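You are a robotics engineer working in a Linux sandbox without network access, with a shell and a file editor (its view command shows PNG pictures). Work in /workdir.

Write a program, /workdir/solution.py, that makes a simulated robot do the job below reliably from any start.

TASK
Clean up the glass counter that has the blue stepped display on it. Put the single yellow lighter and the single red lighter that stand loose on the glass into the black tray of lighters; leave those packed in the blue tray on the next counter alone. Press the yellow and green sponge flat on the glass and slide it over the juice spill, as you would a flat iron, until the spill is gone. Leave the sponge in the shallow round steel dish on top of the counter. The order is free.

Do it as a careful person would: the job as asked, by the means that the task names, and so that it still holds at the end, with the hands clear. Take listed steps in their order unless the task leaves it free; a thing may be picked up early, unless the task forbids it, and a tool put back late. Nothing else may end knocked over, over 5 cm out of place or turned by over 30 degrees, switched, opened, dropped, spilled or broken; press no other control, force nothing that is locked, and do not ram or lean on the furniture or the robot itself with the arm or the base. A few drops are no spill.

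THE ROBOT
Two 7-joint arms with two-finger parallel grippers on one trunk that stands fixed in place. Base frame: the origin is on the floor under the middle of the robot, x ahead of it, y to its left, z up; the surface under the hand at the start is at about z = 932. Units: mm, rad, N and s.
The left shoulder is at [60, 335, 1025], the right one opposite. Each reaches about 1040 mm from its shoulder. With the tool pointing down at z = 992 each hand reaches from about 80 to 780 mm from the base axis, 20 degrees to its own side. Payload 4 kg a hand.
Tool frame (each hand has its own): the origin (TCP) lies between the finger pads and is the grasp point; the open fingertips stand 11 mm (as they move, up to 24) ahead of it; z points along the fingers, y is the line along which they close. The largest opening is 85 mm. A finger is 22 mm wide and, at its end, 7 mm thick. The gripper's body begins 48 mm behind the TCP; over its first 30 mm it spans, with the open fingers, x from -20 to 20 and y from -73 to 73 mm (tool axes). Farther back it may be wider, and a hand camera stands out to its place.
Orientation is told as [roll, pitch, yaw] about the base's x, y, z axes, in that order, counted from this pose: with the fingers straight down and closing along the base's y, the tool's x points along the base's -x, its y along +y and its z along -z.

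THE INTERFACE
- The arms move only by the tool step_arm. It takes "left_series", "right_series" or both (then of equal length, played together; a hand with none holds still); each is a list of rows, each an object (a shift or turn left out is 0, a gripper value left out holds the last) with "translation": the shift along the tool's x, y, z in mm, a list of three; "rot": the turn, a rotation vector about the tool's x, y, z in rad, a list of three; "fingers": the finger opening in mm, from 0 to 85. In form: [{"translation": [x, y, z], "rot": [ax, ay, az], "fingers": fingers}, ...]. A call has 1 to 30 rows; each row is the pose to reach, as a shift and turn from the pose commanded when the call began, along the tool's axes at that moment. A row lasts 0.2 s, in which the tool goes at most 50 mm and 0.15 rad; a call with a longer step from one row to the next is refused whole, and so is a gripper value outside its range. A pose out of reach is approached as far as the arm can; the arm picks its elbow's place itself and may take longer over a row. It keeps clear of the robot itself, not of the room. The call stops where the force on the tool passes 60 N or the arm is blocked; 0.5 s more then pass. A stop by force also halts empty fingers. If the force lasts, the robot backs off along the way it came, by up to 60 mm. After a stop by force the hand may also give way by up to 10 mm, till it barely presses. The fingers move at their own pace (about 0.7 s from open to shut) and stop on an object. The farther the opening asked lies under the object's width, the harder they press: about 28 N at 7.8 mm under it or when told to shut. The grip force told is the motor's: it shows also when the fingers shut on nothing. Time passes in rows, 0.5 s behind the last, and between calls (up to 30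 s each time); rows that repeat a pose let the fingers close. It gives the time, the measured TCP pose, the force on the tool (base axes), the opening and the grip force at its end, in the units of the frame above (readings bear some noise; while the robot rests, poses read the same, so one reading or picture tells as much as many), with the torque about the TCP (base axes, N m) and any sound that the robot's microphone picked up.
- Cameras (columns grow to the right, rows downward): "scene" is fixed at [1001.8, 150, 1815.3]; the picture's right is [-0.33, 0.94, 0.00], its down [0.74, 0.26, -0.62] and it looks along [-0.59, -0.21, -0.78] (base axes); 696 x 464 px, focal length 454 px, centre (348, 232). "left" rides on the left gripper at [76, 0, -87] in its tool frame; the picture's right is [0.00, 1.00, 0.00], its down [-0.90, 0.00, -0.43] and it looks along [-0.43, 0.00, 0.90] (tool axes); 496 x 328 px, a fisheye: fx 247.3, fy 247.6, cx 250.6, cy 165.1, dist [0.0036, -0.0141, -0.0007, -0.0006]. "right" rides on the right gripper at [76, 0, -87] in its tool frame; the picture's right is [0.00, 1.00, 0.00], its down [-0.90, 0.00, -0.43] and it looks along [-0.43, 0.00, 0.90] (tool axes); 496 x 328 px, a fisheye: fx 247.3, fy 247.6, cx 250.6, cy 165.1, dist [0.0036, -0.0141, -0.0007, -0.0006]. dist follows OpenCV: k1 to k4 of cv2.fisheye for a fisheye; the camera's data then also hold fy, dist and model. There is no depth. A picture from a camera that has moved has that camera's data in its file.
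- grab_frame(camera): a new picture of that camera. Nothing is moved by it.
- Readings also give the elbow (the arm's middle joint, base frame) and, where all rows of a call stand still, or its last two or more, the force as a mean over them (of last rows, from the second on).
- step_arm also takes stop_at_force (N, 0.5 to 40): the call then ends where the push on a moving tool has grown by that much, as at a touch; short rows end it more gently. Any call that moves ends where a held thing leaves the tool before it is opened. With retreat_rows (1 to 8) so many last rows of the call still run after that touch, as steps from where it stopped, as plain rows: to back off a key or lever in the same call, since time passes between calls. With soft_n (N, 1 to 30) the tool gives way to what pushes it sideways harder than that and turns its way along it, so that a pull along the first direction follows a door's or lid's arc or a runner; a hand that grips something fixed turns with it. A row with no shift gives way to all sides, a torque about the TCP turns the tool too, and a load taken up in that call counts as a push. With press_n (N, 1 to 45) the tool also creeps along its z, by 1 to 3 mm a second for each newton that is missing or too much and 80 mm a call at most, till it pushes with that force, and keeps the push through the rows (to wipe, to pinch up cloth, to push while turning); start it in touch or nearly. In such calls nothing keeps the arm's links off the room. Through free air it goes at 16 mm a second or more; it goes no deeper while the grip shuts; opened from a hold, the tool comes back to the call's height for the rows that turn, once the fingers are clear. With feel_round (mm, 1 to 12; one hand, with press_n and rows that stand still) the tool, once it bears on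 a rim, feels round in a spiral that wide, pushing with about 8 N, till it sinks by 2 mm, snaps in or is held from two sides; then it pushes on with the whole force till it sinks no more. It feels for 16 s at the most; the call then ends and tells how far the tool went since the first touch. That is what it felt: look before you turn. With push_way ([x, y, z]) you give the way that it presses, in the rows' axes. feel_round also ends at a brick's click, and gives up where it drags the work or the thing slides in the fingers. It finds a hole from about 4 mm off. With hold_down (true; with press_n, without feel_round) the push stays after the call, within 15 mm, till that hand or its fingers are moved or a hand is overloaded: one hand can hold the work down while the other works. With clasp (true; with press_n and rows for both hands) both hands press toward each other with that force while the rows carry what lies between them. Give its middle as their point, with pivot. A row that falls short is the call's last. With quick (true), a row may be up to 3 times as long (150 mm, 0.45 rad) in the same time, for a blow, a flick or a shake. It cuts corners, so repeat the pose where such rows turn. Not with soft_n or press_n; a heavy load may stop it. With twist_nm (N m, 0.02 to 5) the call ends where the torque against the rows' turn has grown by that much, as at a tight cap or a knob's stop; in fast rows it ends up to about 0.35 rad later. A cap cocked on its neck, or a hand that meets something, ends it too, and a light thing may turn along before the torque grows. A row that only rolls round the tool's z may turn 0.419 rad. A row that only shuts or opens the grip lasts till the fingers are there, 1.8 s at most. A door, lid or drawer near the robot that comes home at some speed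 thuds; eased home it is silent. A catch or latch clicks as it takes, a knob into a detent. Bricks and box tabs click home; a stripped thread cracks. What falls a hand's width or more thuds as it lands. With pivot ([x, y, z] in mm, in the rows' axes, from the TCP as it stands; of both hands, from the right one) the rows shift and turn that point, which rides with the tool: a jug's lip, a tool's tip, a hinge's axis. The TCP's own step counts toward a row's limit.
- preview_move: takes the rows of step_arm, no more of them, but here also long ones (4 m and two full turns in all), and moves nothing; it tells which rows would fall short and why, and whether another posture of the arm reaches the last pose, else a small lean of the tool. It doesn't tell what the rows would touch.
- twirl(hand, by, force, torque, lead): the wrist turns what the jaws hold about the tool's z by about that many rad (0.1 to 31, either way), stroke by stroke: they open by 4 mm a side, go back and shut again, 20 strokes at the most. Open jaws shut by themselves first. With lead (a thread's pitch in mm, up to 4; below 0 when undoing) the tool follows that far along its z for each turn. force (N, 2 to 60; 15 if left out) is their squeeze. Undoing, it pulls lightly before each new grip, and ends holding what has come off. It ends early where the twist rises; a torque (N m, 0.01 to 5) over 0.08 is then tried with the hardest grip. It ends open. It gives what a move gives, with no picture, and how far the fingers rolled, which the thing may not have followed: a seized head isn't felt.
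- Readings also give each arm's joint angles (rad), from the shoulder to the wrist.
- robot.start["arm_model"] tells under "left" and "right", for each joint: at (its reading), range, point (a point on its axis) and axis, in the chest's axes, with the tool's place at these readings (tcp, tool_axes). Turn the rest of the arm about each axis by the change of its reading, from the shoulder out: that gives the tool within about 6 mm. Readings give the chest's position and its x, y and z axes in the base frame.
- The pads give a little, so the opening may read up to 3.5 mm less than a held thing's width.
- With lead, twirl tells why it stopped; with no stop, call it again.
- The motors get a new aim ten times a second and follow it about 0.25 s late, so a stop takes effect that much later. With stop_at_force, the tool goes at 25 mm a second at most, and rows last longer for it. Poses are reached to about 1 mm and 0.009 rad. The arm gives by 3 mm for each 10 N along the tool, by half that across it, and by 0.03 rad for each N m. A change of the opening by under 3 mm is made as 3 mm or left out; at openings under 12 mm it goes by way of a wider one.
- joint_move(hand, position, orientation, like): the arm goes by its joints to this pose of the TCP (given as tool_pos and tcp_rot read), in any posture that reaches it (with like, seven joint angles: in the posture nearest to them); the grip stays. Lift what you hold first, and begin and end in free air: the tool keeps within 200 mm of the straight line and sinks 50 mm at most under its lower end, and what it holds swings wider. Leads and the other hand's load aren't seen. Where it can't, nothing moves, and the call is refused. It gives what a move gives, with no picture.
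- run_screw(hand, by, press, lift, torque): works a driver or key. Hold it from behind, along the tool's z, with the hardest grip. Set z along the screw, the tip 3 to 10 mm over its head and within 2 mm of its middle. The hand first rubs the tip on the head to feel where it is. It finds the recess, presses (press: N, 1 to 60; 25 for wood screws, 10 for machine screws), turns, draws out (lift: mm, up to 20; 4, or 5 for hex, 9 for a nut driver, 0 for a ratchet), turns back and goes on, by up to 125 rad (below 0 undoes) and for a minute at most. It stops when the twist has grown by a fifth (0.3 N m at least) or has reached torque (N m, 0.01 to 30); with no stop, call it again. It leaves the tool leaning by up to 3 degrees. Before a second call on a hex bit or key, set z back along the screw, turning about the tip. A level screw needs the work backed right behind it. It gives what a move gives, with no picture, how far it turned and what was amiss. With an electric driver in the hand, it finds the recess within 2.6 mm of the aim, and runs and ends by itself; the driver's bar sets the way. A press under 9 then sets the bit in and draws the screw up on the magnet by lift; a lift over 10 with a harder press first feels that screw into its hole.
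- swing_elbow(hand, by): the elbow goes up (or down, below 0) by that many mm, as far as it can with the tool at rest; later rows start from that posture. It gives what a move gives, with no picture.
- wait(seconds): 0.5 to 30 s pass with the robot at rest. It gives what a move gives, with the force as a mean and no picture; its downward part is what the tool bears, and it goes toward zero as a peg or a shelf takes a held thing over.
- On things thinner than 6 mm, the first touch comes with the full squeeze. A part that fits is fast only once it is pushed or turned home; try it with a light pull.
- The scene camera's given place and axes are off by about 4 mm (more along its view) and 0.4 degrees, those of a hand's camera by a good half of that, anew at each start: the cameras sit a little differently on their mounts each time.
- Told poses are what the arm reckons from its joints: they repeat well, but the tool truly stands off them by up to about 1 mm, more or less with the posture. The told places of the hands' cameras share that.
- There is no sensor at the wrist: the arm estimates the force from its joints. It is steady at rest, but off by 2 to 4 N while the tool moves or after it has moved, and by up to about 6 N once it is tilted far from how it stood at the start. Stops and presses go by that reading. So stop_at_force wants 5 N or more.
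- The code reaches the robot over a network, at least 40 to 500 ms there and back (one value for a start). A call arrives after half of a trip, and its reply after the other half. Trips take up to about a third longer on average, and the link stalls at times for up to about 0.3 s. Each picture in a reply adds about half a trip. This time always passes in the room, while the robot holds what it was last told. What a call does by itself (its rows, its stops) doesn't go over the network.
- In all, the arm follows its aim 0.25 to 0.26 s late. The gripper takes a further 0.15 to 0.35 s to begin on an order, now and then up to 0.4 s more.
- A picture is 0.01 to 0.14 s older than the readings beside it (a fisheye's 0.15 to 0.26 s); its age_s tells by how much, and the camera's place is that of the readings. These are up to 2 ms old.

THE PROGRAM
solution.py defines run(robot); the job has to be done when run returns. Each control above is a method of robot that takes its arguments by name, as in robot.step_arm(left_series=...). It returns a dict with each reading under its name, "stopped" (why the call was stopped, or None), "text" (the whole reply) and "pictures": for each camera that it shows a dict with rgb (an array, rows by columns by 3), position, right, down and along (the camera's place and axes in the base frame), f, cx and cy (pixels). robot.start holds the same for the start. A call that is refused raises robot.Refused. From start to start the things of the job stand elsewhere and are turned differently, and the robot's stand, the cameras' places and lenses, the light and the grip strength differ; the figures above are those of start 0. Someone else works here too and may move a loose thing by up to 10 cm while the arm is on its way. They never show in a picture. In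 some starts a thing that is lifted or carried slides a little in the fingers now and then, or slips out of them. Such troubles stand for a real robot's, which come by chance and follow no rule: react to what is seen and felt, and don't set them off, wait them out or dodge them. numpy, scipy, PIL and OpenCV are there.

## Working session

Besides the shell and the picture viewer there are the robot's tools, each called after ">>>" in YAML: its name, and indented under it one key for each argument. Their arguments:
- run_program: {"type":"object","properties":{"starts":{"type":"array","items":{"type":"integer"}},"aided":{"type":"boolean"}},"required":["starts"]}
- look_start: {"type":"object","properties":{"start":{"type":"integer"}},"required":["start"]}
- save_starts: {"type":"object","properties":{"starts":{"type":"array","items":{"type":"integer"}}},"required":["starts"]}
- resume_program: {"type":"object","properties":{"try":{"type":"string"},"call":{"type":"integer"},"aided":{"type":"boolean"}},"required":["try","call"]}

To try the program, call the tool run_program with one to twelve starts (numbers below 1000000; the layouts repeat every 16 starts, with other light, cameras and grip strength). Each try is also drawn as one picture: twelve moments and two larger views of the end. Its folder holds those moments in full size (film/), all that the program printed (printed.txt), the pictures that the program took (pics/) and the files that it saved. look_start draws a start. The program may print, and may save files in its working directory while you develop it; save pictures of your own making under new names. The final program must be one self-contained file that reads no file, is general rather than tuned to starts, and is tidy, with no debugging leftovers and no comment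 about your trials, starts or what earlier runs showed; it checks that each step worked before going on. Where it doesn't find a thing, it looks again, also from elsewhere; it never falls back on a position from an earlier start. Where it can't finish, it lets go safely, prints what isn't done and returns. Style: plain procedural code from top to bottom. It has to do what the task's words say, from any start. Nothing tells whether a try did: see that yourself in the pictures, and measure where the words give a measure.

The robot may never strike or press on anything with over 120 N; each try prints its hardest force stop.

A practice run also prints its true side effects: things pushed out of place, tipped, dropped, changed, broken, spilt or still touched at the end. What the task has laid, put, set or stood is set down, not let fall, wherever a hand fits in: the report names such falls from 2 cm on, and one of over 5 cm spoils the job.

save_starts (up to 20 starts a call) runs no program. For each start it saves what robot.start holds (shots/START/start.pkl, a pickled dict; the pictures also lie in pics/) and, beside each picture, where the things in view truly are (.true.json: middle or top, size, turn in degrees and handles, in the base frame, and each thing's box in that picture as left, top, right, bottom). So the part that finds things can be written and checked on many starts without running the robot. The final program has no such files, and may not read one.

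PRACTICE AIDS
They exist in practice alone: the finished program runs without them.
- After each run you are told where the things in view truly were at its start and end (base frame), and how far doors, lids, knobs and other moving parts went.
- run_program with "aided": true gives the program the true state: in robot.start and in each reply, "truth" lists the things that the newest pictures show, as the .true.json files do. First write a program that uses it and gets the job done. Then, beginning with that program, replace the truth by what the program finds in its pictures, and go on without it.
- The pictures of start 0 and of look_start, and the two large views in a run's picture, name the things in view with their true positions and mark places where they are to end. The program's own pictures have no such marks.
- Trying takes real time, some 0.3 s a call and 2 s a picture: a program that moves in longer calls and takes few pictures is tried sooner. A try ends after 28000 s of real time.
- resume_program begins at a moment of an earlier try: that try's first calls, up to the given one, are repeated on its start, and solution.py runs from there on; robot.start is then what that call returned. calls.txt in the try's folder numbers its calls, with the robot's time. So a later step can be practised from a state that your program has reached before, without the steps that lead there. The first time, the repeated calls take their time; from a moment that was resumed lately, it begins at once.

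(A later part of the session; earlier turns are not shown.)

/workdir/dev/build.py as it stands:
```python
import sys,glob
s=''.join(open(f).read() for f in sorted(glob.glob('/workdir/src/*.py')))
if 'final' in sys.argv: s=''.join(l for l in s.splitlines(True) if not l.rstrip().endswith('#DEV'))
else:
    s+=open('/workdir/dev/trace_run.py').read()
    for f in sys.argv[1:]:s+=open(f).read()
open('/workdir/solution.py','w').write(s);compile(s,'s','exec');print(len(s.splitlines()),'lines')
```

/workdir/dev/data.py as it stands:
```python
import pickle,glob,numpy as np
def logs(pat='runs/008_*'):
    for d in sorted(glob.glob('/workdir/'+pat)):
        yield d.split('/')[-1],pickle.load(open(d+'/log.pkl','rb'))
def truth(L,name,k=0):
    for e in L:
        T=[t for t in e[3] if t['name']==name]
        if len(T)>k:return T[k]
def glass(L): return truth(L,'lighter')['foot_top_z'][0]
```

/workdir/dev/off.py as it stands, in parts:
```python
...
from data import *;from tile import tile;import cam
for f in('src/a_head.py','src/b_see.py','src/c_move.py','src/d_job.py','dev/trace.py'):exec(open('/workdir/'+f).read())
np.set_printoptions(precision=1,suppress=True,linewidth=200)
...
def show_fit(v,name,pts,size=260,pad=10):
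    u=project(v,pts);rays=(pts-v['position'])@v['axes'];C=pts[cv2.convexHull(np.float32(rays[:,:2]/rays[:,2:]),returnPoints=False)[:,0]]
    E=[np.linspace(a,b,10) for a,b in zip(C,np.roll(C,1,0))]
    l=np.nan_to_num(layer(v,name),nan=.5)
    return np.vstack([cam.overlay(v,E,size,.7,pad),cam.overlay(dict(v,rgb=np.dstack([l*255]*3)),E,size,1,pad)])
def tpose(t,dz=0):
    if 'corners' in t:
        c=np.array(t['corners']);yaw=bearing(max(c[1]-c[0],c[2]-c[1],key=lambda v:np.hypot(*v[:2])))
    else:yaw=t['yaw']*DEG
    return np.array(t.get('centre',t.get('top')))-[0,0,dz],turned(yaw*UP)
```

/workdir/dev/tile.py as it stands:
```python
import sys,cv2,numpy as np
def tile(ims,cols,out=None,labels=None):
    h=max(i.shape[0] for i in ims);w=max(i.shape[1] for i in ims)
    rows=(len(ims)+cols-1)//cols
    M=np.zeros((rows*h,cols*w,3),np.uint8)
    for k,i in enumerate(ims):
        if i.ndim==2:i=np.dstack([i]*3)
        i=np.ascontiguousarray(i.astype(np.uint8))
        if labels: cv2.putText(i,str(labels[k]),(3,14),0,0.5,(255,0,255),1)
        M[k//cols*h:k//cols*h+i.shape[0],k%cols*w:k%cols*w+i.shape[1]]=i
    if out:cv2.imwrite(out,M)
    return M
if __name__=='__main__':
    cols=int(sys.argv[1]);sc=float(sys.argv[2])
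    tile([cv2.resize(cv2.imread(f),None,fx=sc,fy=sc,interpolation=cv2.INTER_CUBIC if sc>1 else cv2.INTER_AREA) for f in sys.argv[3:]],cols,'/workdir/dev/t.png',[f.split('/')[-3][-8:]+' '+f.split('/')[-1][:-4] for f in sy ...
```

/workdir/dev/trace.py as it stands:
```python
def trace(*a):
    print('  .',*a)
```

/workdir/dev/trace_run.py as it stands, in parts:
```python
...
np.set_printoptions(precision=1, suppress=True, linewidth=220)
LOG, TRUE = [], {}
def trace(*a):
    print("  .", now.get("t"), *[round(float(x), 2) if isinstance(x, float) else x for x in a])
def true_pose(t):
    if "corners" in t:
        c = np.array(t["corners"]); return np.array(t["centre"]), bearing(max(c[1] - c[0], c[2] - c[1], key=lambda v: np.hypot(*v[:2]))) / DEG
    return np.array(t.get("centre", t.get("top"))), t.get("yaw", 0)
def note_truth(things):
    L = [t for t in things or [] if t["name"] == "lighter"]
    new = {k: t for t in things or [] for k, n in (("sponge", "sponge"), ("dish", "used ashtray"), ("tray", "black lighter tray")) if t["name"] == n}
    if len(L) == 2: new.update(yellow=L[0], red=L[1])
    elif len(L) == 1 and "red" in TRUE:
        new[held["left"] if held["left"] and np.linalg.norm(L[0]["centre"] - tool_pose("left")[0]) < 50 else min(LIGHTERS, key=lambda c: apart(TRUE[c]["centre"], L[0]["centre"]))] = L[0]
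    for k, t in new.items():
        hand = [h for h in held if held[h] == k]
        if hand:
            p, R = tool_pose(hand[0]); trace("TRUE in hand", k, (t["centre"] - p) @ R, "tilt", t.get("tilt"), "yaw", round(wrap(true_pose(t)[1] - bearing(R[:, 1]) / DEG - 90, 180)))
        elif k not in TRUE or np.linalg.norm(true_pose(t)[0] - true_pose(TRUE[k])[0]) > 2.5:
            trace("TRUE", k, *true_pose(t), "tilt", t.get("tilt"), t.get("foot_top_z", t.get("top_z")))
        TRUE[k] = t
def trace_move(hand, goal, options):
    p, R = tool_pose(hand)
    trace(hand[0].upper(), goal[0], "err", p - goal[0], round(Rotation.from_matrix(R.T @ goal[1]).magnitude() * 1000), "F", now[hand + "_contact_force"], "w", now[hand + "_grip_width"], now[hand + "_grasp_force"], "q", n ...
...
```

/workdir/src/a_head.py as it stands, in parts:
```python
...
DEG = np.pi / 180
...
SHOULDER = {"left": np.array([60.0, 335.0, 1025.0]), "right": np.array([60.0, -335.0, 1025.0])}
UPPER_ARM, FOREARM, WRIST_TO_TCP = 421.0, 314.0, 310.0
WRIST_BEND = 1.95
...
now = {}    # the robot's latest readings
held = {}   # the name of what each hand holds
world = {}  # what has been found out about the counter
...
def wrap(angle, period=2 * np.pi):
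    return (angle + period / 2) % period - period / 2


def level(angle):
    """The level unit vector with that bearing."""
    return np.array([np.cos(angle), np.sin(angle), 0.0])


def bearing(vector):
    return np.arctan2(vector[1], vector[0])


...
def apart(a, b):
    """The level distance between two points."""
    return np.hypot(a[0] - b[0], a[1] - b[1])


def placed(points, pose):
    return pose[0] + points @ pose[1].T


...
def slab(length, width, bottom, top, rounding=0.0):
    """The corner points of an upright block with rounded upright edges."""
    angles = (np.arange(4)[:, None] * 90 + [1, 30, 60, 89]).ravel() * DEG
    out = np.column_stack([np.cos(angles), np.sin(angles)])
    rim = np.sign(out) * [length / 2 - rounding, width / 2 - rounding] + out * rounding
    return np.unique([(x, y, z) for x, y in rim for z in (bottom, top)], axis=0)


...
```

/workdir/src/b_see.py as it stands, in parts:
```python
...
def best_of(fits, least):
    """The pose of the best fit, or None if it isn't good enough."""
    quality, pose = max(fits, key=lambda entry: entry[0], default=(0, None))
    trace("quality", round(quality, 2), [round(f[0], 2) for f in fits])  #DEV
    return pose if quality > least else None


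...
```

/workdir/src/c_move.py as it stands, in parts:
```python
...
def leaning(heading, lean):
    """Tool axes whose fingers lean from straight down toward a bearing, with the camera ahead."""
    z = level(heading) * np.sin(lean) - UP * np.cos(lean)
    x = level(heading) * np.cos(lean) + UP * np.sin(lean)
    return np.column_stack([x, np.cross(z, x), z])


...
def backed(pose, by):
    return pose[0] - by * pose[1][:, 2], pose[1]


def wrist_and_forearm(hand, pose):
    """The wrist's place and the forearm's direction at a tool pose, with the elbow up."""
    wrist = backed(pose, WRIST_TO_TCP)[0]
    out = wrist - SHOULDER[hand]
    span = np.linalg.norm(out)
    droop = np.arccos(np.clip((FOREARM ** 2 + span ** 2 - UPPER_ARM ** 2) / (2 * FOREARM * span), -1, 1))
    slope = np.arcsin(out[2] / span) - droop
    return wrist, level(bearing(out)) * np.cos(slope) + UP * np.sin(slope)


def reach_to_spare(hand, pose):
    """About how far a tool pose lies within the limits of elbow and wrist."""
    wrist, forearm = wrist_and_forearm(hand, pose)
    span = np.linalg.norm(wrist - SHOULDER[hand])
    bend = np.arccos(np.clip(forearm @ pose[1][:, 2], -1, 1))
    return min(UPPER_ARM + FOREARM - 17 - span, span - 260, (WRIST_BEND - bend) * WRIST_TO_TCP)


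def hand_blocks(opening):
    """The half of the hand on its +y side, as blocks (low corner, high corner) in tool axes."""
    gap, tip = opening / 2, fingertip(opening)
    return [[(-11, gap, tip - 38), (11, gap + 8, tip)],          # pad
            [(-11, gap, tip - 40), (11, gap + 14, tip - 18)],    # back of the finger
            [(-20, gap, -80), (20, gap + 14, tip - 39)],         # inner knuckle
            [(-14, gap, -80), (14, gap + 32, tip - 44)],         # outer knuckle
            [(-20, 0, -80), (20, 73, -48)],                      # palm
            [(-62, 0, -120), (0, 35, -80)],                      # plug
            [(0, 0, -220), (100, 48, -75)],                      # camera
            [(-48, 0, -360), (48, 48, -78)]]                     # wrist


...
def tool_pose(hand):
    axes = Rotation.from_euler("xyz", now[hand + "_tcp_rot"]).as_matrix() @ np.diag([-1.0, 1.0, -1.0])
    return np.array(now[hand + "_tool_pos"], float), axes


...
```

```bash
cd /workdir; python3 - <<'E'
s=open('dev/trace_run.py').read()
s=s.replace('''else x for x in a])''','''else x for x in a], file=OUT, flush=True)''').replace("LOG, TRUE = [], {}","LOG, TRUE, OUT = [], {}, open('trace.txt', 'w')")
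s=s.replace('''if t["name"] == n}''','''if t["name"] == n and (k != "tray" or "top" in t)}''')
s=s.replace('''    if len(L) == 2: new''','''    if "tray" in TRUE or "tray" in new:
        p, yaw = true_pose(new.get("tray") or TRUE["tray"]); L = [t for t in L if abs((t["centre"] - p) @ level((yaw + 90) * DEG)) > 6 or apart(t["centre"], p) > 90]
    if len(L) == 2: new''')
open('dev/trace_run.py','w').write(s)
s=open('src/b_see.py').read()
s=s.replace('[round(f[0], 2) for f in fits])  #DEV','sorted({round(float(f[0]), 2) for f in fits})[-2:-5:-1])  #DEV')
open('src/b_see.py','w').write(s)
E
for k in 0 2 6 7; do echo == $k; grep -v -E ' (L|R) \[|view|TRUE tray|sponge|dish' runs/009_start$k/printed.txt | sed 's/np.float64//g' | cut -c1-150 | head -32; done
```

```text
== 0
  . 24.4 TRUE yellow [517. 208. 972.] -37.0 tilt 0 [932.0, 1011.0]
  . 24.4 TRUE red [553. 270. 972.] -57.0 tilt 0 [932.0, 1011.0]
  . 48.1 quality 0.71 [(0.71), (0.23)]
  . 48.1 quality 0.81 [(0.81), (0.45), (0.55), (0.24)]
  . 48.1 quality 0.54 [(0.54)]
  . 48.1 quality 0.56 [(0.3), (0.27), (0.15), (0.1), (0.1), (0.19), (0.56), (0.56), (0.56)]
  . 48.1 quality 0.5 [(0.5), (0.5), (0.5), (0.09), (0.18), (0.26), (0.26), (0.12), (0.18), (0.18), (0.18), (0.39), (0.18), (0.18), (0.18), (0.39), (0.
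  . 48.1 quality 0.69 [(0.69), (0.69), (0.69), (0.14)]
  . 48.1 glass 934.78 mounts {'left': array([ 3.2,  2. , -4.2]), 'right': array([ 5.7, -1.7, -4.4])} goods 4952 spill (array([381.5, 119. , 934.8]), a
  . 48.1 found tray [736.4 -82.4 934.8] 94 z [0. 0. 1.] ERR [-0.6  0.6  2.8 -0.3]
  . 48.1 found yellow [516.6 208.6 965.8] -26 z [0. 0. 1.] ERR [-0.4  0.6  2.3 10.7]
  . 48.1 found red [552.5 270.5 965.8] 125 z [0. 0. 1.] ERR [-0.5  0.5  2.3  1.8]
  . 68.5 in tray yellow 0
  . 68.5 quality 0.58 [(0.58), (0.58), (0.58), (0.17)]
  . 68.5 found yellow [516.3 208.4 965.8] -35 z [0. 0. 1.] ERR [-0.7  0.4  2.3  1.6]
  . 68.5 plan 45 56 0 heading -23 here 17.0 both 6.37
  . 73.7 last look 0.23 [-0.1 -0.   0. ]
  . 82.8 in tray yellow 0
  . 82.8 quality 0.61 [(0.61), (0.61), (0.61), (0.16), (0.36), (0.36), (0.36), (0.2)]
  . 82.8 found yellow [516.7 208.6 965.8] 148 z [0. 0. 1.] ERR [-0.3  0.6  2.3  4.6]
  . 82.8 plan 45 56 0 heading 328 here 17.09 both 6.37
  . 88.0 last look 0.23 [-0.1  0.1  0. ]
  . 97.5 in tray yellow 0
  . 97.5 quality 0.6 [(0.6), (0.6), (0.6), (0.16), (0.36), (0.36), (0.36), (0.25)]
  . 97.5 found yellow [516.6 208.5 965.8] 148 z [0. 0. 1.] ERR [-0.4  0.5  2.3  4.5]
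  . 97.5 plan 45 56 0 heading 328 here 17.16 both 6.37
  . 102.6 last look 0.22 [-0.1  0.   0. ]
  . 112.0 in tray yellow 0
  . 112.0 quality 0.6 [(0.6), (0.6), (0.6), (0.17)]
  . 112.0 found yellow [516.7 208.7 965.8] 147 z [0. 0. 1.] ERR [-0.3  0.7  2.3  4.2]
  . 112.0 plan 45 56 0 heading 339 here 17.0 both 6.37
  . 117.2 last look 0.22 [-0.1 -0.   0. ]
== 2
  . 22.6 TRUE yellow [564. 274. 981.] -35.0 tilt 0 [942.0, 1021.0]
  . 22.6 TRUE red [598. 337. 981.] -55.0 tilt 0 [942.0, 1021.0]
  . 50.0 quality 0.83 [(0.83), (0.32)]
  . 50.0 quality 0.84 [(0.84), (0.28), (0.67)]
  . 50.0 quality 0.67 [(0.67)]
  . 50.0 quality 0.67 [(0.67), (0.67), (0.67), (0.36), (0.36), (0.36), (0.12), (0.11), (-0.03)]
  . 50.0 quality 0.64 [(0.14), (0.14), (0.09), (0.38), (0.64), (0.64), (0.64), (0.13), (0.12), (0.12), (0.12), (0.16), (0.12), (0.12), (0.12), (0.13),
  . 50.0 quality 0.7 [(0.7), (0.7), (0.7), (0.27)]
  . 50.0 glass 942.09 mounts {'left': array([-1. , -0.7, -2.1]), 'right': array([ 1.2,  4.4, -2.2])} goods 5380 spill (array([427.7, 180.7, 942.1]), a
  . 50.0 found tray [787.7 187.3 942.1] -172 z [0. 0. 1.] ERR [-2.3 -2.7  0.1  0. ]
  . 50.0 found yellow [561.8 272.5 973.1] 148 z [0. 0. 1.] ERR [-2.2 -1.5  0.6  2.9]
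  . 50.0 found red [597.  336.2 973.1] 123 z [0. 0. 1.] ERR [-1.  -0.8  0.6 -2.3]
  . 70.8 in tray yellow 0
  . 70.8 quality 0.64 [(0.64), (0.64), (0.64), (0.11)]
  . 70.8 found yellow [563.6 273.4 973.1] 148 z [0. 0. 1.] ERR [-0.4 -0.6  0.6  3.5]
  . 70.8 plan 45 56 0 heading 340 here 17.0 both 0.78
  . 70.8 plan 45 56 90 heading 58 here 20.0 both -1.65
  . 70.8 plan 45 68 0 heading 328 here 20.0 both 4.3
  . 79.4 last look 0.25 [-0.3 -0.1  0. ]
  . 90.7 in tray yellow 0
  . 90.7 quality 0.66 [(0.66), (0.66), (0.66), (0.15)]
  . 90.7 found yellow [563.5 273.5 973.1] 148 z [0. 0. 1.] ERR [-0.5 -0.5  0.6  3.3]
  . 90.7 plan 45 56 0 heading 340 here 17.0 both 0.78
  . 90.7 plan 45 56 90 heading 58 here 20.0 both -1.65
  . 90.7 plan 45 68 0 heading 328 here 20.0 both 4.3
  . 98.6 last look 0.27 [-0.2 -0.   0. ]
  . 106.4 slot 4.3
  . 110.8 quality 0.53 [(0.53), (0.53), (0.12), (0.53)]
  . 110.8 found tray [789.5 188.6 942.1] -172 z [0. 0. 1.] ERR [ -0.5  -1.4 -20.9  -0.2]
  . 122.0 set down at [0.1 0.  0.5]
  . 134.2 in tray yellow 285
yellow True
== 6
  . 25.2 TRUE yellow [477. 223. 971.] -36.0 tilt 0 [932.0, 1011.0]
  . 25.2 TRUE red [512. 286. 971.] -56.0 tilt 0 [932.0, 1011.0]
  . 56.8 quality 0.72 [(0.72), (0.27)]
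  . 56.8 quality 0.63 [(0.63), (0.42), (0.24)]
  . 56.8 quality 0.65 [(0.65)]
  . 56.8 quality 0.57 [(0.19), (0.19), (0.2), (-0.07), (0.11), (0.11), (0.57), (0.57), (0.57)]
  . 56.8 quality 0.43 [(0.43), (0.43), (0.43), (0.13)]
  . 56.8 quality 0.65 [(0.65), (0.65), (0.65), (0.11)]
  . 56.8 glass 933.29 mounts {'left': array([-0.2, -0.1,  0.8]), 'right': array([1.9, 1.4, 1.5])} goods 4837 spill (array([343. , 129.5, 933.3]), arra
  . 56.8 found tray [704.2 -19.9 933.3] 87 z [0. 0. 1.] ERR [-1.8 -2.9  1.3 -0.2]
  . 56.8 FOUND NO yellow
  . 56.8 found red [511.7 284.7 964.3] 126 z [0. 0. 1.] ERR [-0.3 -1.3  1.8  2.2]
  . 86.4 quality 0.65 [(0.2), (0.19), (0.23), (-0.07), (0.12), (0.12), (0.65), (0.65), (0.65)]
  . 86.4 quality 0.4 [(0.4), (0.4), (0.4), (0.12)]
  . 109.5 quality 0.63 [(0.23), (0.23), (0.2), (-0.07), (0.05), (0.17), (0.63), (0.63), (0.63)]
  . 109.5 quality 0.43 [(0.43), (0.25), (0.43), (0.12)]
  . 132.4 quality 0.63 [(0.22), (0.18), (0.21), (0.63), (0.63), (0.63), (-0.07), (0.17), (0.37)]
  . 132.4 quality 0.37 [(0.37), (0.27), (0.37), (0.08)]
  . 155.3 quality 0.65 [(0.2), (0.2), (0.2), (0.65), (0.65), (0.65), (0.3), (0.27), (0.11)]
  . 155.3 quality 0.36 [(0.36), (0.36), (0.36), (0.04)]
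  . 178.5 quality 0.66 [(0.18), (0.19), (0.19), (0.66), (0.66), (0.66), (0.28), (0.3), (0.3)]
  . 178.5 quality 0.42 [(0.42), (0.42), (0.42), (0.06)]
  . 202.1 quality 0.67 [(0.18), (0.2), (0.19), (0.67), (0.67), (0.67), (0.29), (0.28), (0.27)]
  . 202.1 quality 0.43 [(0.43), (0.43), (0.43), (0.13)]
  . 226.7 quality 0.67 [(0.19), (0.21), (0.19), (0.67), (0.67), (0.67), (0.3), (0.3), (0.3)]
  . 226.7 quality 0.41 [(0.41), (0.41), (0.41), (0.07)]
  . 250.4 quality 0.68 [(0.2), (0.23), (0.24), (0.68), (0.68), (0.68)]
  . 250.4 quality 0.48 [(0.48), (0.48), (0.48), (0.07)]
yellow False
  . 262.8 in tray red 0
  . 262.8 quality 0.74 [(0.74), (0.74), (0.74), (0.16)]
  . 262.8 found red [512.2 284.2 964.3] 127 z [0. 0. 1.] ERR [ 0.2 -1.8  1.8  2.7]
== 7
  . 25.2 TRUE yellow [540. 278. 976.] -36.0 tilt 0 [936.0, 1015.0]
  . 25.2 TRUE red [576. 341. 976.] -56.0 tilt 0 [936.0, 1015.0]
  . 52.9 quality 0.84 [(0.84), (0.31)]
  . 52.9 quality 0.82 [(0.82), (0.41), (0.31), (0.55)]
  . 52.9 quality 0.68 [(0.68)]
  . 52.9 quality 0.7 [(0.09), (0.22), (0.25), (0.7), (0.7), (0.7), (0.14), (0.14), (0.09)]
  . 52.9 quality 0.65 [(0.07), (0.07), (0.13), (0.06), (0.65), (0.65), (0.65), (0.11)]
  . 52.9 quality 0.69 [(0.69), (0.69), (0.69), (0.28), (0.16), (0.16), (0.14), (0.08)]
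  . 52.9 glass 938.79 mounts {'left': array([ 1.6, -1. , -7.4]), 'right': array([4.6, 3. , 3. ])} goods 5085 spill (array([403.1, 187.4, 938.8]), arra
  . 52.9 found tray [738.1 -91.6 938.8] 100 z [0. 0. 1.] ERR [-3.9 -1.6  1.8  0.2]
  . 52.9 found yellow [537.9 276.2 969.8] -29 z [0. 0. 1.] ERR [-2.1 -1.8  2.3  7.2]
  . 52.9 found red [574.7 338.9 969.8] -57 z [0. 0. 1.] ERR [-1.3 -2.1  2.3 -1. ]
  . 72.0 in tray yellow 0
  . 72.0 quality 0.65 [(0.65), (0.65), (0.65), (0.16)]
  . 72.0 found yellow [538.7 277.5 969.8] 140 z [0. 0. 1.] ERR [-1.3 -0.5  2.3 -4.3]
  . 72.0 plan 45 56 0 heading 332 here 16.81 both 6.37
  . 77.7 last look 0.29 [0.  0.2 0. ]
  . 85.6 slot 6.37
  . 91.5 quality 0.82 [(0.82), (0.82), (0.82), (0.82)]
  . 91.5 found tray [740.  -91.4 938.8] 100 z [0. 0. 1.] ERR [ -2.   -1.4 -18.2   0.4]
  . 93.5 slot 6.37
  . 95.5 quality 0.82 [(0.82), (0.82), (0.82), (0.82)]
  . 95.5 found tray [740.2 -91.6 938.8] 100 z [0. 0. 1.] ERR [ -1.8  -1.6 -18.2   0.1]
  . 97.6 slot 6.37
  . 99.7 quality 0.82 [(0.82), (0.82), (0.82), (0.82)]
  . 99.7 found tray [740.2 -91.7 938.8] 100 z [0. 0. 1.] ERR [ -1.8  -1.7 -18.2   0.1]
  . 101.9 slot 6.37
  . 103.9 quality 0.82 [(0.82), (0.81), (0.82), (0.81)]
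  . 103.9 found tray [740.2 -91.7 938.8] 100 z [0. 0. 1.] ERR [ -1.8  -1.7 -18.2   0.1]
  . 116.2 set down at [-0.4  0.2  1.9]
  . 130.2 in tray yellow 0
  . 130.2 quality 0.62 [(0.62), (0.62), (0.62), (0.18)]
```

```bash
cd /workdir && f(){ sed 's/np.float64//g; s/ \+/ /g' runs/009_start$1/printed.txt | awk -v a=$2 -v b=$3 '$2>=a && $2<=b' | grep -v -E 'view|TRUE tray|quality' | cut -c1-210; }; echo == 7; f 7 85 96; echo == 5; grep -n -B9 -A3 "left the tool" runs/009_start5/printed.txt | sed 's/ \+/ /g' | grep -v view| cut -c1-210; echo == 2; f 2 135 300 | grep -E 'last look|slot' ; grep -h "in hand \(yellow\|red\)" runs/009_start[0134]/printed.txt;  grep -h "set down" runs/009_start[0134]/printed.txt
cat > dev/off2.py <<'E'
from off import *
import off
def load(run):
    D=pickle.load(open('/workdir/runs/'+run+'/log2.pkl','rb'));world.clear();world.update(D['world']);V=D['views']
    for v in V:
        if v['camera']!='scene':v['position']=v['position']+v['tool'][1]@(world['mounts'][v['camera']]-v['mount'])
    held.update(left=None,right=None)
    return V
def runs(p):return [d.split('/')[-1] for d in sorted(glob.glob('/workdir/runs/'+p))]
def tr(V,name,k=0):
    for v in V:
        T=[t for t in v['truth'] if t['name']==name]
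        if len(T)>k:return T[k]
E
cd dev; cat > t9.py <<'E'
from off2 import *
ims=[]
for r,ks in(('009_start0',(10,11,12)),('009_start6',(4,5,6,8))):
    V=load(r);t=tr(V,'lighter')
    for k in ks:ims.append(show_fit(V[k],'yellow',placed(slab(24,12,-31,31),tpose(t,8.5)),200))
tile(ims,7,'t.png')
E
python3 t9.py
```

```text
== 7
 . 85.6 L [ 531.2 281.7 1023.3] err [ 0.1 0.4 -0.3] 7 F [1.9, 1.0, -2.4] w 11.9 20.5 q [ 1.7 -0.3 1.7 2.2 -0.5 0.2 1. ] 
 . 85.6 slot 6.37
 . 91.5 L [ 696.1 -58.5 1102.3] err [-44.7 94.6 -9.7] 187 F [3.5, -0.9, -1.6] w 11.9 21.2 q [ 3.1 -0.9 1.6 1.4 1.6 1.4 -1.4] 
 . 91.5 found tray [740. -91.4 938.8] 100 z [0. 0. 1.] ERR [ -2. -1.4 -18.2 0.4]
 . 93.5 L [ 697.9 -58.5 1102.3] err [-46.7 94.8 -9.8] 191 F [2.2, -0.1, -0.6] w 11.9 20.1 q [ 3.1 -0.9 1.6 1.4 1.6 1.4 -1.4] 
 . 93.5 slot 6.37
 . 95.5 L [ 697.9 -58.5 1102.3] err [-46.7 94.8 -9.7] 191 F [2.6, -0.1, -1.0] w 11.9 21.4 q [ 3.1 -0.9 1.6 1.4 1.6 1.4 -1.4] 
 . 95.5 found tray [740.2 -91.6 938.8] 100 z [0. 0. 1.] ERR [ -1.8 -1.6 -18.2 0.1]
== 5
90- . 124.9 plan 45 56 90 heading 32 here 20.0 both 7.97
91- . 128.4 L [ 492. 147.9 1060.7] err [0. 0. 0.] 0 F [-1.9, 0.4, -1.4] w 46.3 0.1 q [ 0.4 0.6 -0.7 1.3 0.9 1.8 -2.3] {'fingers': 46.0} 
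92- . 131.8 L [ 484.5 231.4 1049.6] err [ 0.6 -0.6 -0.2] 9 F [-3.1, -2.0, -1.3] w 46.3 0.0 q [-0. 0.2 -0.9 2. 1.1 1.2 -2. ] 
94- . 131.8 last look 0.6 [0. 0.4 0. ]
95- . 135.9 L [ 526.5 257.9 1000.1] err [-0.3 0.8 0.1] 5 F [-3.0, -0.4, -0.2] w 46.3 0.0 q [-0.1 0.4 -0.8 2. 1.3 1.1 -2.1] {'stop_at_force': 10} 
96- . 137.7 L [ 526.1 258.6 1000.2] err [0. 0. 0.] 0 F [-2.9, -0.5, 0.0] w 23.9 34.0 q [-0.1 0.4 -0.8 2. 1.3 1.1 -2.1] {'fingers': 0} 
97- . 139.4 L [ 526.5 257.9 1020.1] err [0.3 0. 0.9] 7 F [-1.8, 1.0, -1.1] w 23.9 33.5 q [-0.1 0.3 -0.9 2. 1.2 1.1 -2. ] 
98- . 139.4 slot 7.97
99: . 143.7 L [ 654.3 -150.2 1099.1] err [-71.7 231.7 25.9] 334 F [-2.5, -0.1, -1.4] w 0.0 27.6 q [ 0.2 0.5 -0.9 1.4 1.2 1.4 -1.6] stopped in row 13 (left hand): the held thing left the tool; the comma
100- . 146.1 L [ 582.5 81.7 1124.9] err [0. 0. 0.] 0 F [-2.8, -0.4, -1.5] w 84.8 0.1 q [ 0.2 0.5 -0.9 1.4 1.2 1.4 -1.6] {'fingers': 85.0} 
101- . 148.1 L [ 502.3 80. 1060.7] err [-0.1 0. -0.1] 5 F [-2.8, 0.3, -1.3] w 84.8 0.0 q [ 0.1 0.4 -1.1 1.8 1.1 1.1 -1.7] 
== 2
 . 154.7 last look 0.03 [0. 0. 0.]
 . 177.7 last look 0.02 [0. 0.1 0. ]
 . 200.8 last look 0.02 [0. 0.1 0. ]
 . 224.2 last look 0.01 [0. 0.1 0. ]
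 . 247.2 last look 0.02 [0.1 0.1 0. ]
 . 269.6 last look 0.01 [ 0. -0. 0.]
 . 292.5 last look 0.03 [-0. 0.1 0. ]
  . 215.6 set down at [ 0.3  0.3 -0.9]
  . 94.4 set down at [-0.3  0.4  7.1]
  . 145.1 set down at [-0.2  0.1  0.7]
  . 104.8 set down at [-0.1  0.1 -0. ]
  . 158.9 set down at [ 0.4  0.1 -0.8]
  . 100.4 set down at [ 0.2 -0.2 -0.4]
  . 152.9 set down at [ 0.5  0.  -0.1]
```

View /workdir/dev/t.png

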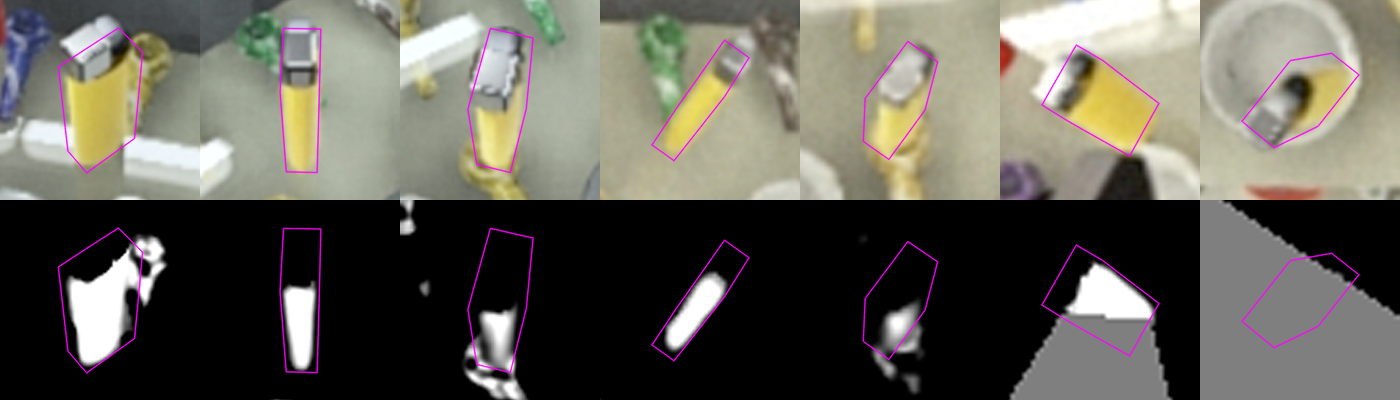

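```bash
cd /workdir && g(){ grep " $2 \[" runs/009_start$1/printed.txt | grep -v "{" | sed 's/ \+/ /g; s/err.*q \[/q[/; s/^ \. //; s/\.[0-9]\? \([-0-9]*\)\.[0-9]\? \([0-9]*\)\.[0-9 ]\?\] q/ \1 \2] q/' | head -$3; }; paste <(g 7 L 17) <(g 1 L 17) | column -t -s$'\t'; paste <(g 5 R 13) <(g 0 R 13) | column -t -s$'\t'; grep -h "left the tool" runs/009_start5/printed.txt | cut -c150-; sed 's/np.float64//g; s/ \+/ /g' runs/009_start5/printed.txt | awk '$2>=146 && $2<=152' | cut -c1-200;  sed 's/ \+/ /g' runs/009_start1/printed.txt | awk '$2>=86 && $2<=99' | grep " L " | cut -c1-220
```

```text
 13 (left hand): the held thing left the tool; the comma
 . 146.1 L [ 582.5 81.7 1124.9] err [0. 0. 0.] 0 F [-2.8, -0.4, -1.5] w 84.8 0.1 q [ 0.2 0.5 -0.9 1.4 1.2 1.4 -1.6] {'fingers': 85.0} 
 . 148.1 L [ 502.3 80. 1060.7] err [-0.1 0. -0.1] 5 F [-2.8, 0.3, -1.3] w 84.8 0.0 q [ 0.1 0.4 -1.1 1.8 1.1 1.1 -1.7] 
 . 148.1 view 19 left
 . 148.1 TRUE tray [ 695. -151. 958.] 89.0 tilt 0 [933.0, 983.0]
 . 86.5 L [ 738.9 -60.2 1097.5] err [ 0.7 0.2 -0.5] 7 F [-0.1, -2.6, 1.1] w 12.0 26.3 q [ 0.7 0.7 0.3 1.1 -0.1 0.7 -0.1] 
 . 90.4 L [ 738.9 -60.2 1018.5] err [0.3 0.5 0.7] 6 F [-2.3, -3.1, 2.6] w 12.0 26.4 q [ 0.7 0.7 0.2 1.2 -0.1 0.4 -0.1] {'stop_at_force': 9} 
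 . 94.4 L [738.9 -60.2 992.5] err [-0.3 0.4 17.1] 5 F [-0.5, -2.1, 2.1] w 12.0 26.8 q [ 0.7 0.7 0.2 1.3 -0.1 0.4 -0.1] {'stop_at_force': 6} stopped in row 17 (left hand): the force on the tool changed by as muc
 . 96.0 L [ 738.7 -59.8 1009.6] err [0. 0. 0.] 0 F [-0.4, -2.2, 1.8] w 20.0 0.1 q [ 0.7 0.7 0.2 1.3 -0.1 0.4 -0.1] {'fingers': 20.0} 
 . 98.0 L [ 703. -44.2 1048.4] err [-0.3 -0.1 -0.3] 0 F [0.8, -2.8, 0.4] w 20.0 0.1 q [ 0.7 0.6 0.3 1.4 -0.1 0.4 -0.1] bash: column: command not found
bash: column: command not found
```

```bash
cd /workdir && g(){ grep " $2 \[" runs/009_start$1/printed.txt | grep -v "{" | sed 's/ \+/ /g; s/err.*q \[/q[/; s/^ \. [0-9.]* . //; s/\.[0-9]\? \([-0-9]*\)\.[0-9]\? \([0-9]*\)\.[0-9 ]\?\] q/ \1 \2] q/' | head -$3; }; paste <(g 7 L 17) <(g 1 L 17); echo; paste <(g 5 R 13) <(g 0 R 13); python3 dev/tile.py 3 0.8 $(ls runs/009_start5/pics/*left.png | tail -2) $(ls runs/009_start2/pics/*left.png | sed -n 20p)
```

```text
[ 397 231 1220] q[ 2.4 -0.3 1.6 1.2 0.4 1.9 2.5] 	[ 437 138 1220] q[ 0.2 0.3 -0.6 0.9 0.2 1.9 2.5] 
[ 260 231 1220] q[ 1.7 -0.4 0.7 1.5 0.3 1.9 2.2] 	[ 260 138 1220] q[ 0.1 -0.1 -0.6 1.3 -0. 1.8 2.4] 
[ 240 452 1220] q[ 0.4 -0.4 0.5 1.6 0.2 1.8 0.2] 	[ 240 452 1220] q[-0.8 -0.3 -0. 1.5 -0.1 1.8 0.8] 
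[ 270 380 1200] q[ 0.3 -0.7 0.2 1.9 0.2 1.3 -0.1] 	[ 270 380 1200] q[-0.8 -0.6 0. 1.9 -0.4 1.4 0.8] 
[ 400 240 1200] q[ 0.1 -0.5 -0.3 2. 0.3 0.8 -0.5] 	[ 400 240 1200] q[-0.9 -0.7 -0.5 2. -0.8 1. 0.6] 
[ 380 90 1200] q[ 0.1 -0.3 -0.7 1.8 0.3 0.9 -0.7] 	[ 380 90 1200] q[-0.9 -0.8 -0.8 1.8 -0.8 1.2 0.3] 
[ 520 -40 1180] q[ 0.2 0.3 -0.9 1.5 1. 1. -1.2] 	[ 520 -40 1180] q[-1.3 -0.6 -1.5 1.5 -0.7 0.8 0.1] 
[ 520 150 1180] q[-0.1 -0. -0.8 1.8 0.6 0.8 -1. ] 	[ 520 150 1180] q[-1.2 -0.5 -1.2 1.8 -0.6 0.7 0.1] 
[ 240 452 1220] q[ 0. -0.4 0.4 1.6 0.1 1.8 0.4] 	[ 240 452 1220] q[-0.9 -0.3 -0.1 1.5 -0.1 1.8 0.8] 
[ 427 229 1063] q[-0.8 -0.2 -1.3 2.1 0.5 0.8 -1.3] 	[ 416 159 1059] q[-1. -0.7 -1.2 2.1 -0.5 0.7 -0.2] 
[ 431 330 1063] q[ 0.8 -0.4 0.9 2.2 -0.2 0.6 0.8] 	[ 438 258 1059] q[-0.4 -0.1 -0.2 2.2 -0.8 0.8 1.4] 
[ 487 305 1052] q[ 1.2 -0.3 1.3 2.2 -0.5 0.4 1. ] 	[ 487 218 1048] q[-0.3 -0. -0.2 2.2 -1. 0.6 1.5] 
[ 531 281 1023] q[ 1.7 -0.3 1.7 2.2 -0.5 0.2 1. ] 	[ 527 189 1018] q[-0.2 0.1 -0.3 2.1 -1.1 0.4 1.6] 
[ 696 -58 1102] q[ 3.1 -0.9 1.6 1.4 1.6 1.4 -1.4] 	[ 738 -59 1097] q[ 0.7 0.6 0.2 1.1 -0.1 0.6 -0.1] 
[ 697 -58 1102] q[ 3.1 -0.9 1.6 1.4 1.6 1.4 -1.4] 	[ 738 -60 1097] q[ 0.7 0.7 0.3 1.1 -0.1 0.7 -0.1] 
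[ 697 -58 1102] q[ 3.1 -0.9 1.6 1.4 1.6 1.4 -1.4] 	[ 703 -44 1048] q[ 0.7 0.6 0.3 1.4 -0.1 0.4 -0.1] 
[ 698 -58 1102] q[ 3.1 -0.9 1.6 1.4 1.6 1.4 -1.4] 	[ 621 -61 1059] q[ 1.2 0.6 0.7 1.3 0.1 0.8 -0.7] 

[ 347 -145 1220] q[ 0.6 0.1 0. 1.2 -0. 1.8 2.6] 	[ 344 -150 1220] q[ 0.5 0.1 -0. 1.2 0. 1.8 2.6] 
[ 260 -145 1220] q[ 0.7 -0.1 -0.1 1.4 -0. 1.8 2.4] 	[ 260 -150 1220] q[ 0.6 -0.1 -0.1 1.4 -0. 1.8 2.4] 
[ 240 -452 1220] q[-0.2 -0.3 0.3 1.6 0. 1.7 0.5] 	[ 240 -452 1220] q[-0.3 -0.3 0.3 1.6 0. 1.8 0.5] 
[ 300 140 1170] q[-1.4 -0.6 -2. 1. -0.3 1.6 -0.8] 	[ 300 140 1170] q[ 1. 0.5 -0.6 1. 0.6 1.7 -1.4] 
[ 300 -60 1170] q[-0.6 0.1 -1.8 1.5 0.4 1.5 -1.2] 	[ 300 -60 1170] q[ 0.6 -0. -0.5 1.6 0.3 1.4 -1.1] 
[ 300 -260 1170] q[-1.1 0.6 -2.6 1.8 0.7 1.8 -1.4] 	[ 300 -260 1170] q[ 0.5 -0.4 -0. 1.8 0.2 1.4 -0.5] 
[ 300 -460 1170] q[-1.8 0.9 -2.5 1.8 0.7 1.8 -0.6] 	[ 300 -460 1170] q[ 0.6 -0.6 0.6 1.8 0.3 1.4 0. ] 
[ 240 -452 1220] q[-2.1 0.6 -2.5 1.5 0.5 1.9 -0.3] 	[ 240 -452 1220] q[ 0.5 -0.5 0.6 1.6 0.2 1.8 0.1] 
[ 309 -238 1035] q[-2.2 0.1 -2.5 2. 0.1 1.2 -1.4] 	[ 352 -504 1034] q[ 0.5 0.2 1.2 1.8 -0.2 1.3 0.6] 
[ 308 -239 990] q[-2.2 0. -2.5 2.1 0. 1.1 -1.3] 	[ 352 -503 989] q[ 0.4 0.2 1.2 1.9 -0.2 1.1 0.6] 
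[ 308 -239 985] q[-2.2 0. -2.4 2.1 0. 1.1 -1.3] 	[ 352 -503 984] q[ 0.4 0.2 1.1 1.9 -0.2 1.1 0.6] 
[398 116 999] q[-2. -0.7 -2.6 1.1 -0.3 1.5 -0.6] 	[ 420 119 1016] q[ 1.2 0.7 0.6 1. -0.4 1.5 -0.7] 
[398 116 974] q[-2. -0.7 -2.6 1.2 -0.3 1.4 -0.6] 	[420 119 998] q[ 1.2 0.7 0.6 1. -0.4 1.5 -0.6] 
```

View /workdir/dev/t.png

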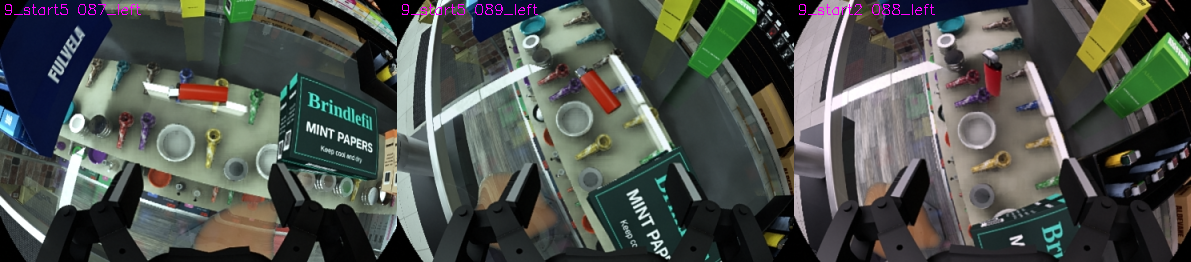

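```bash
cd /workdir && python3 - <<'E'
s=open('src/c_move.py').read()
i=s.index("def wrist_and_forearm");j=s.index("def hand_blocks")
s=s[:i]+'''def arm_shape(hand, pose):
    """With the elbow up: the arm's bearing, its upper part's tilt and the elbow's bend at a tool pose."""
    out = backed(pose, WRIST_TO_TCP)[0] - SHOULDER[hand]
    span = np.linalg.norm(out)
    bend = np.arccos(np.clip((span ** 2 - UPPER_ARM ** 2 - FOREARM ** 2) / (2 * UPPER_ARM * FOREARM), -1, 1))
    tilt = np.arccos(out[2] / span) - np.arctan2(FOREARM * np.sin(bend), UPPER_ARM + FOREARM * np.cos(bend))
    return bearing(out), tilt, bend


def forearm_axes(hand, pose):
    """The axes that the tool would have with a straight wrist; z runs along the forearm."""
    swing, tilt, bend = arm_shape(hand, pose)
    return leaning(swing, np.pi - tilt - bend)


def posture(hand, pose):
    """The seven joint angles that reach a tool pose with the elbow up."""
    swing, tilt, bend = arm_shape(hand, pose)
    wrist = Rotation.from_matrix(forearm_axes(hand, pose).T @ pose[1]).as_euler("ZYZ")
    if abs(wrist[0]) > 2.3:
        wrist = wrap(wrist * [1, -1, 1] + [np.pi, 0, np.pi])
    return np.r_[-swing, tilt, 0, bend, wrist] * np.resize([1 if hand == "left" else -1, 1], 7)


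def reach_to_spare(hand, pose):
    """About how far a tool pose lies within the limits of elbow and wrist."""
    span = np.linalg.norm(backed(pose, WRIST_TO_TCP)[0] - SHOULDER[hand])
    bend = np.arccos(np.clip(forearm_axes(hand, pose)[:, 2] @ pose[1][:, 2], -1, 1))
    return min(UPPER_ARM + FOREARM - 17 - span, span - 260, (WRIST_BEND - bend) * WRIST_TO_TCP)


'''+s[j:]
s=s.replace("    wrist, forearm = wrist_and_forearm(hand, pose)\n","    wrist, forearm = backed(pose, WRIST_TO_TCP)[0], forearm_axes(hand, pose)[:, 2]\n")
s=s.replace("return np.column_stack([x, np.cross(z, x), z])","return np.column_stack([x, level(heading - np.pi / 2), z])")
open('src/c_move.py','w').write(s)
E
cat > dev/x1.py <<'E'

def job(robot):
    now.update(robot.start);held.update(left=None,right=None)
    def jm(hand,p,h,l):
        pose=np.array(p,float),leaning(h*DEG,l*DEG);t=now['t'];T=time.time()
        try:
            now.update(robot.joint_move(hand=hand,position=pose[0].tolist(),orientation=Rotation.from_matrix(pose[1]*[-1,1,-1]).as_euler('xyz').tolist(),like=posture(hand,pose).tolist()))
        except robot.Refused as e: trace('refused',e)
        trace(posture(hand,pose),'dt',now['t']-t,time.time()-T);trace_move(hand,pose,{})
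    jm('right',[340,-200,1220],150,0)
    jm('right',[340,-300,1220],0,0)
    jm('right',[300,-460,1170],0,22)
    jm('left',[380,250,1250],-130,0)
    jm('left',[300,400,1250],0,0)
    jm('right',[300,100,1170],0,22)
    jm('right',[300,-60,1170],0,22)
    jm('right',[300,-260,1170],0,22)
    jm('left',[400,240,1200],0,45)
    jm('left',[430,230,1100],20,40)
    jm('left',[490,240,1100],-30,45)
    jm('left',[590,100,1100],-10,45)
    jm('left',[700,-60,1100],10,45)
    trace(now['text'])
E
python3 dev/build.py dev/x1.py
```

```text
1108 lines
```

>>> run_program:
  starts: [0]
  aided: true

```text
start 0: the program ran to its end; ended at 75 s after 13 calls; force stops 0; side effects: none; picture: runs/010_start0/film.png
truly, at the start (base frame, mm): lighter middle [517.0, 208.0, 972.0], turned -37.0 degrees; black lighter tray top [737.0, -83.0, 936.0], turned 94.0 degrees; lighter middle [553.0, 270.0, 972.0], turned -57.0 degrees; sponge middle [349.0, -502.0, 948.0]; used ashtray top [347.0, -22.0, 936.0], turned -179.0 degrees; rolling paper box middle [557.0, 40.0, 971.0], turned -87.0 degrees; rolling paper box middle [557.0, 40.0, 945.0], turned -82.0 degrees; used steel ashtray middle [347.0, -22.0, 947.0], turned -179.0 degrees; pouch pack middle [484.0, 474.0, 1059.0], turned -87.0 degrees; rolling paper box middle [560.0, -191.0, 971.0], turned -87.0 degrees; pouch pack middle [417.0, 470.0, 974.0], turned -87.0 degrees; pouch pack middle [550.0, 478.0, 1144.0], turned -87.0 degrees; rolling paper box middle [560.0, -191.0, 945.0], turned -90.0 degrees; incense box middle [737.0, 221.0, 1002.0], turned -57.0 degrees; incense box middle [722.0, 300.0, 1002.0], turned -67.0 degrees; pouch pack middle [481.0, 532.0, 1059.0], turned -86.0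 degrees
truly, at the end (base frame, mm): lighter middle [517.0, 208.0, 972.0], turned -37.0 degrees; black lighter tray top [737.0, -83.0, 936.0], turned 94.0 degrees; lighter middle [553.0, 270.0, 972.0], turned -57.0 degrees; sponge middle [349.0, -502.0, 948.0]; used ashtray top [347.0, -22.0, 936.0], turned -179.0 degrees; rolling paper box middle [557.0, 40.0, 971.0], turned -87.0 degrees; rolling paper box middle [557.0, 40.0, 945.0], turned -82.0 degrees; incense box middle [737.0, 221.0, 1002.0], turned -57.0 degrees; lighter middle [733.0, -4.0, 976.0], turned 94.0 degrees; lighter middle [734.0, -36.0, 976.0], turned 94.0 degrees; used steel ashtray middle [347.0, -22.0, 947.0], turned -179.0 degrees; lighter middle [736.0, -67.0, 976.0], turned 94.0 degrees; incense box middle [722.0, 300.0, 1002.0], turned -67.0 degrees; lighter middle [738.0, -99.0, 976.0], turned 94.0 degrees; black lighter tray middle [737.0, -83.0, 957.0], turned 94.0 degrees; lighter middle [740.0, -130.0, 976.0], turned 94.0 degrees
cpu 0 t 74.5 pictures 0
```

```bash
cd /workdir && sed 's/ \+/ /g' runs/010_start0/trace.txt | cut -c1-250 | head -32
```

```text
 . 0.0 refused it found no way there; nothing moved
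 . 0.0 [ 0.4 0. -0. 1.3 -0. -1.8 2.2] dt 0.0 0.65
 . 0.0 R [ 340. -200. 1220.] err [ 4.9 49.6 -22.7] 524 F [0.0, 0.0, 0.0] w 85.1 0.1 q [ 0.5 0.1 -0. 1.3 0. 1.8 2.6] 
 . 13.0 [ 0.1 -0. -0. 1.3 -0. -1.8 -0.1] dt 13.0 24.26
 . 13.0 R [ 340. -300. 1220.] err [0. 0. 0.1] 4 F [1.3, -1.8, -2.6] w 85.1 0.1 q [ 2.1 -0.6 1. 1.4 -2.6 -2. 2.2] 
 . 15.4 [-0.8 -0.3 -0. 1.8 -0.3 -1.4 0.8] dt 2.4 3.91
 . 15.4 R [ 300. -460. 1170.] err [ 0. -0.2 0.2] 3 F [1.9, -2.9, 0.3] w 85.1 0.0 q [ 1.4 -0.9 0.5 1.8 -2.4 -1.9 2.4] 
 . 29.4 [ 0.3 0.1 0. 1.1 0. -1.9 2. ] dt 14.0 24.1
 . 29.4 L [ 380. 250. 1250.] err [ 0.2 -0.3 0.5] 5 F [0.5, -0.4, -1.0] w 85.1 0.1 q [-2. -0.4 -1.5 1.1 2.7 -2.1 -0.6] 
 . 34.9 [-0.3 -0.1 0. 1.3 0. -1.9 0.3] dt 5.5 10.2
 . 34.9 L [ 300. 400. 1250.] err [ 0.4 -0.1 0.4] 3 F [-0.3, -1.4, -1.2] w 85.1 0.0 q [-2. -0.4 -1. 1.3 2.8 -2.1 -2.2] 
 . 39.6 [ 1.3 0.3 -0. 1.1 0.4 -1.6 -1.3] dt 4.7 9.98
 . 39.6 R [ 300. 100. 1170.] err [-0.1 -0.1 -0.6] 4 F [0.3, -1.9, -1.0] w 85.1 0.1 q [ 0.7 0.5 -1.1 1.1 -2.3 -1.8 1.6] 
 . 50.3 [ 1.1 -0. -0. 1.6 0.4 -1.5 -1.2] dt 10.7 18.65
 . 50.3 R [ 300. -60. 1170.] err [ 0. -0.6 0.3] 4 F [0.9, 0.5, -1.4] w 85.1 0.2 q [-0.7 -0.4 -1.2 1.5 -0.2 1.4 -0.6] 
 . 50.3 refused it found no way there; nothing moved
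 . 50.3 [ 0.5 -0.4 -0. 1.8 0.2 -1.4 -0.5] dt 0.0 0.51
 . 50.3 R [ 300. -260. 1170.] err [ 0. 199.4 0.3] 4 F [0.9, 0.5, -1.4] w 85.1 0.2 q [-0.7 -0.4 -1.2 1.5 -0.2 1.4 -0.6] 
 . 61.9 [ 0.7 -0.4 0. 1.9 0.5 -1. -0.8] dt 11.6 19.14
 . 61.9 L [ 400. 240. 1200.] err [0.2 0.1 0.2] 6 F [-1.2, 0.0, 1.3] w 85.1 0.1 q [-0.2 -0.5 -0.4 1.9 0. 0.9 -0.3] 
 . 64.5 [ 0.8 -0.1 0. 2. 0.7 -1. -1.4] dt 2.6 4.91
 . 64.5 L [ 430. 230. 1100.] err [ 0. 0. -0.3] 4 F [-0.9, -0.7, 0.0] w 85.1 0.1 q [-0.7 -0.3 -1.1 2. 0.2 0.8 -0.9] 
 . 70.3 [-0.1 -0.1 0. 2.1 -0.8 -0.6 1.1] dt 5.8 11.0
 . 70.3 L [ 490. 240. 1100.] err [ 0. -0.1 0. ] 6 F [-0.4, 1.6, 1.2] w 85.1 0.0 q [ 1. -0.2 0.9 2.1 -0.3 0.5 0.7] 
 . 74.5 [ 0.6 0.2 0. 1.8 0.6 -0.5 -0.8] dt 4.2 6.78
 . 74.5 L [ 590. 100. 1100.] err [0. 0.1 0.2] 7 F [-1.7, 1.0, -0.6] w 85.1 0.0 q [ 1.1 0.2 0.6 1.8 0.2 0.4 -0.5] 
 . 74.5 refused it found no way there; nothing moved
 . 74.5 [ 0.8 0.8 0. 0.8 0.7 -1.1 -1.1] dt 0.0 0.22
 . 74.5 L [ 700. -60. 1100.] err [-110. 160.1 0.2] 356 F [-1.7, 1.0, -0.6] w 85.1 0.0 q [ 1.1 0.2 0.6 1.8 0.2 0.4 -0.5] 
 . 74.5 t: 74.5
left_tool_pos: [590.0, 100.1, 1100.2]
left_tcp_rot: [0.002, 0.784, 2.962]
```

```bash
cd /workdir && python3 - <<'E'
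s=open('src/c_move.py').read()
s=s.replace('''    wrist = Rotation.from_matrix(forearm_axes(hand, pose).T @ pose[1]).as_euler("ZYZ")
''','''    wrist = wrap(Rotation.from_matrix(forearm_axes(hand, pose).T @ pose[1]).as_euler("ZYZ") + [np.pi, 0, np.pi])
''')
open('src/c_move.py','w').write(s)
s=open('dev/x1.py').read()
s=s.replace("    trace(now['text'])","""    for hand in ('left','right'):
        t=now['t'];now.update(robot.swing_elbow(hand=hand,by=100));trace(now['t']-t);trace_move(hand,tool_pose(hand),{})
""")
open('dev/x1.py','w').write(s)
E
python3 dev/build.py dev/x1.py
```

```text
1110 lines
```

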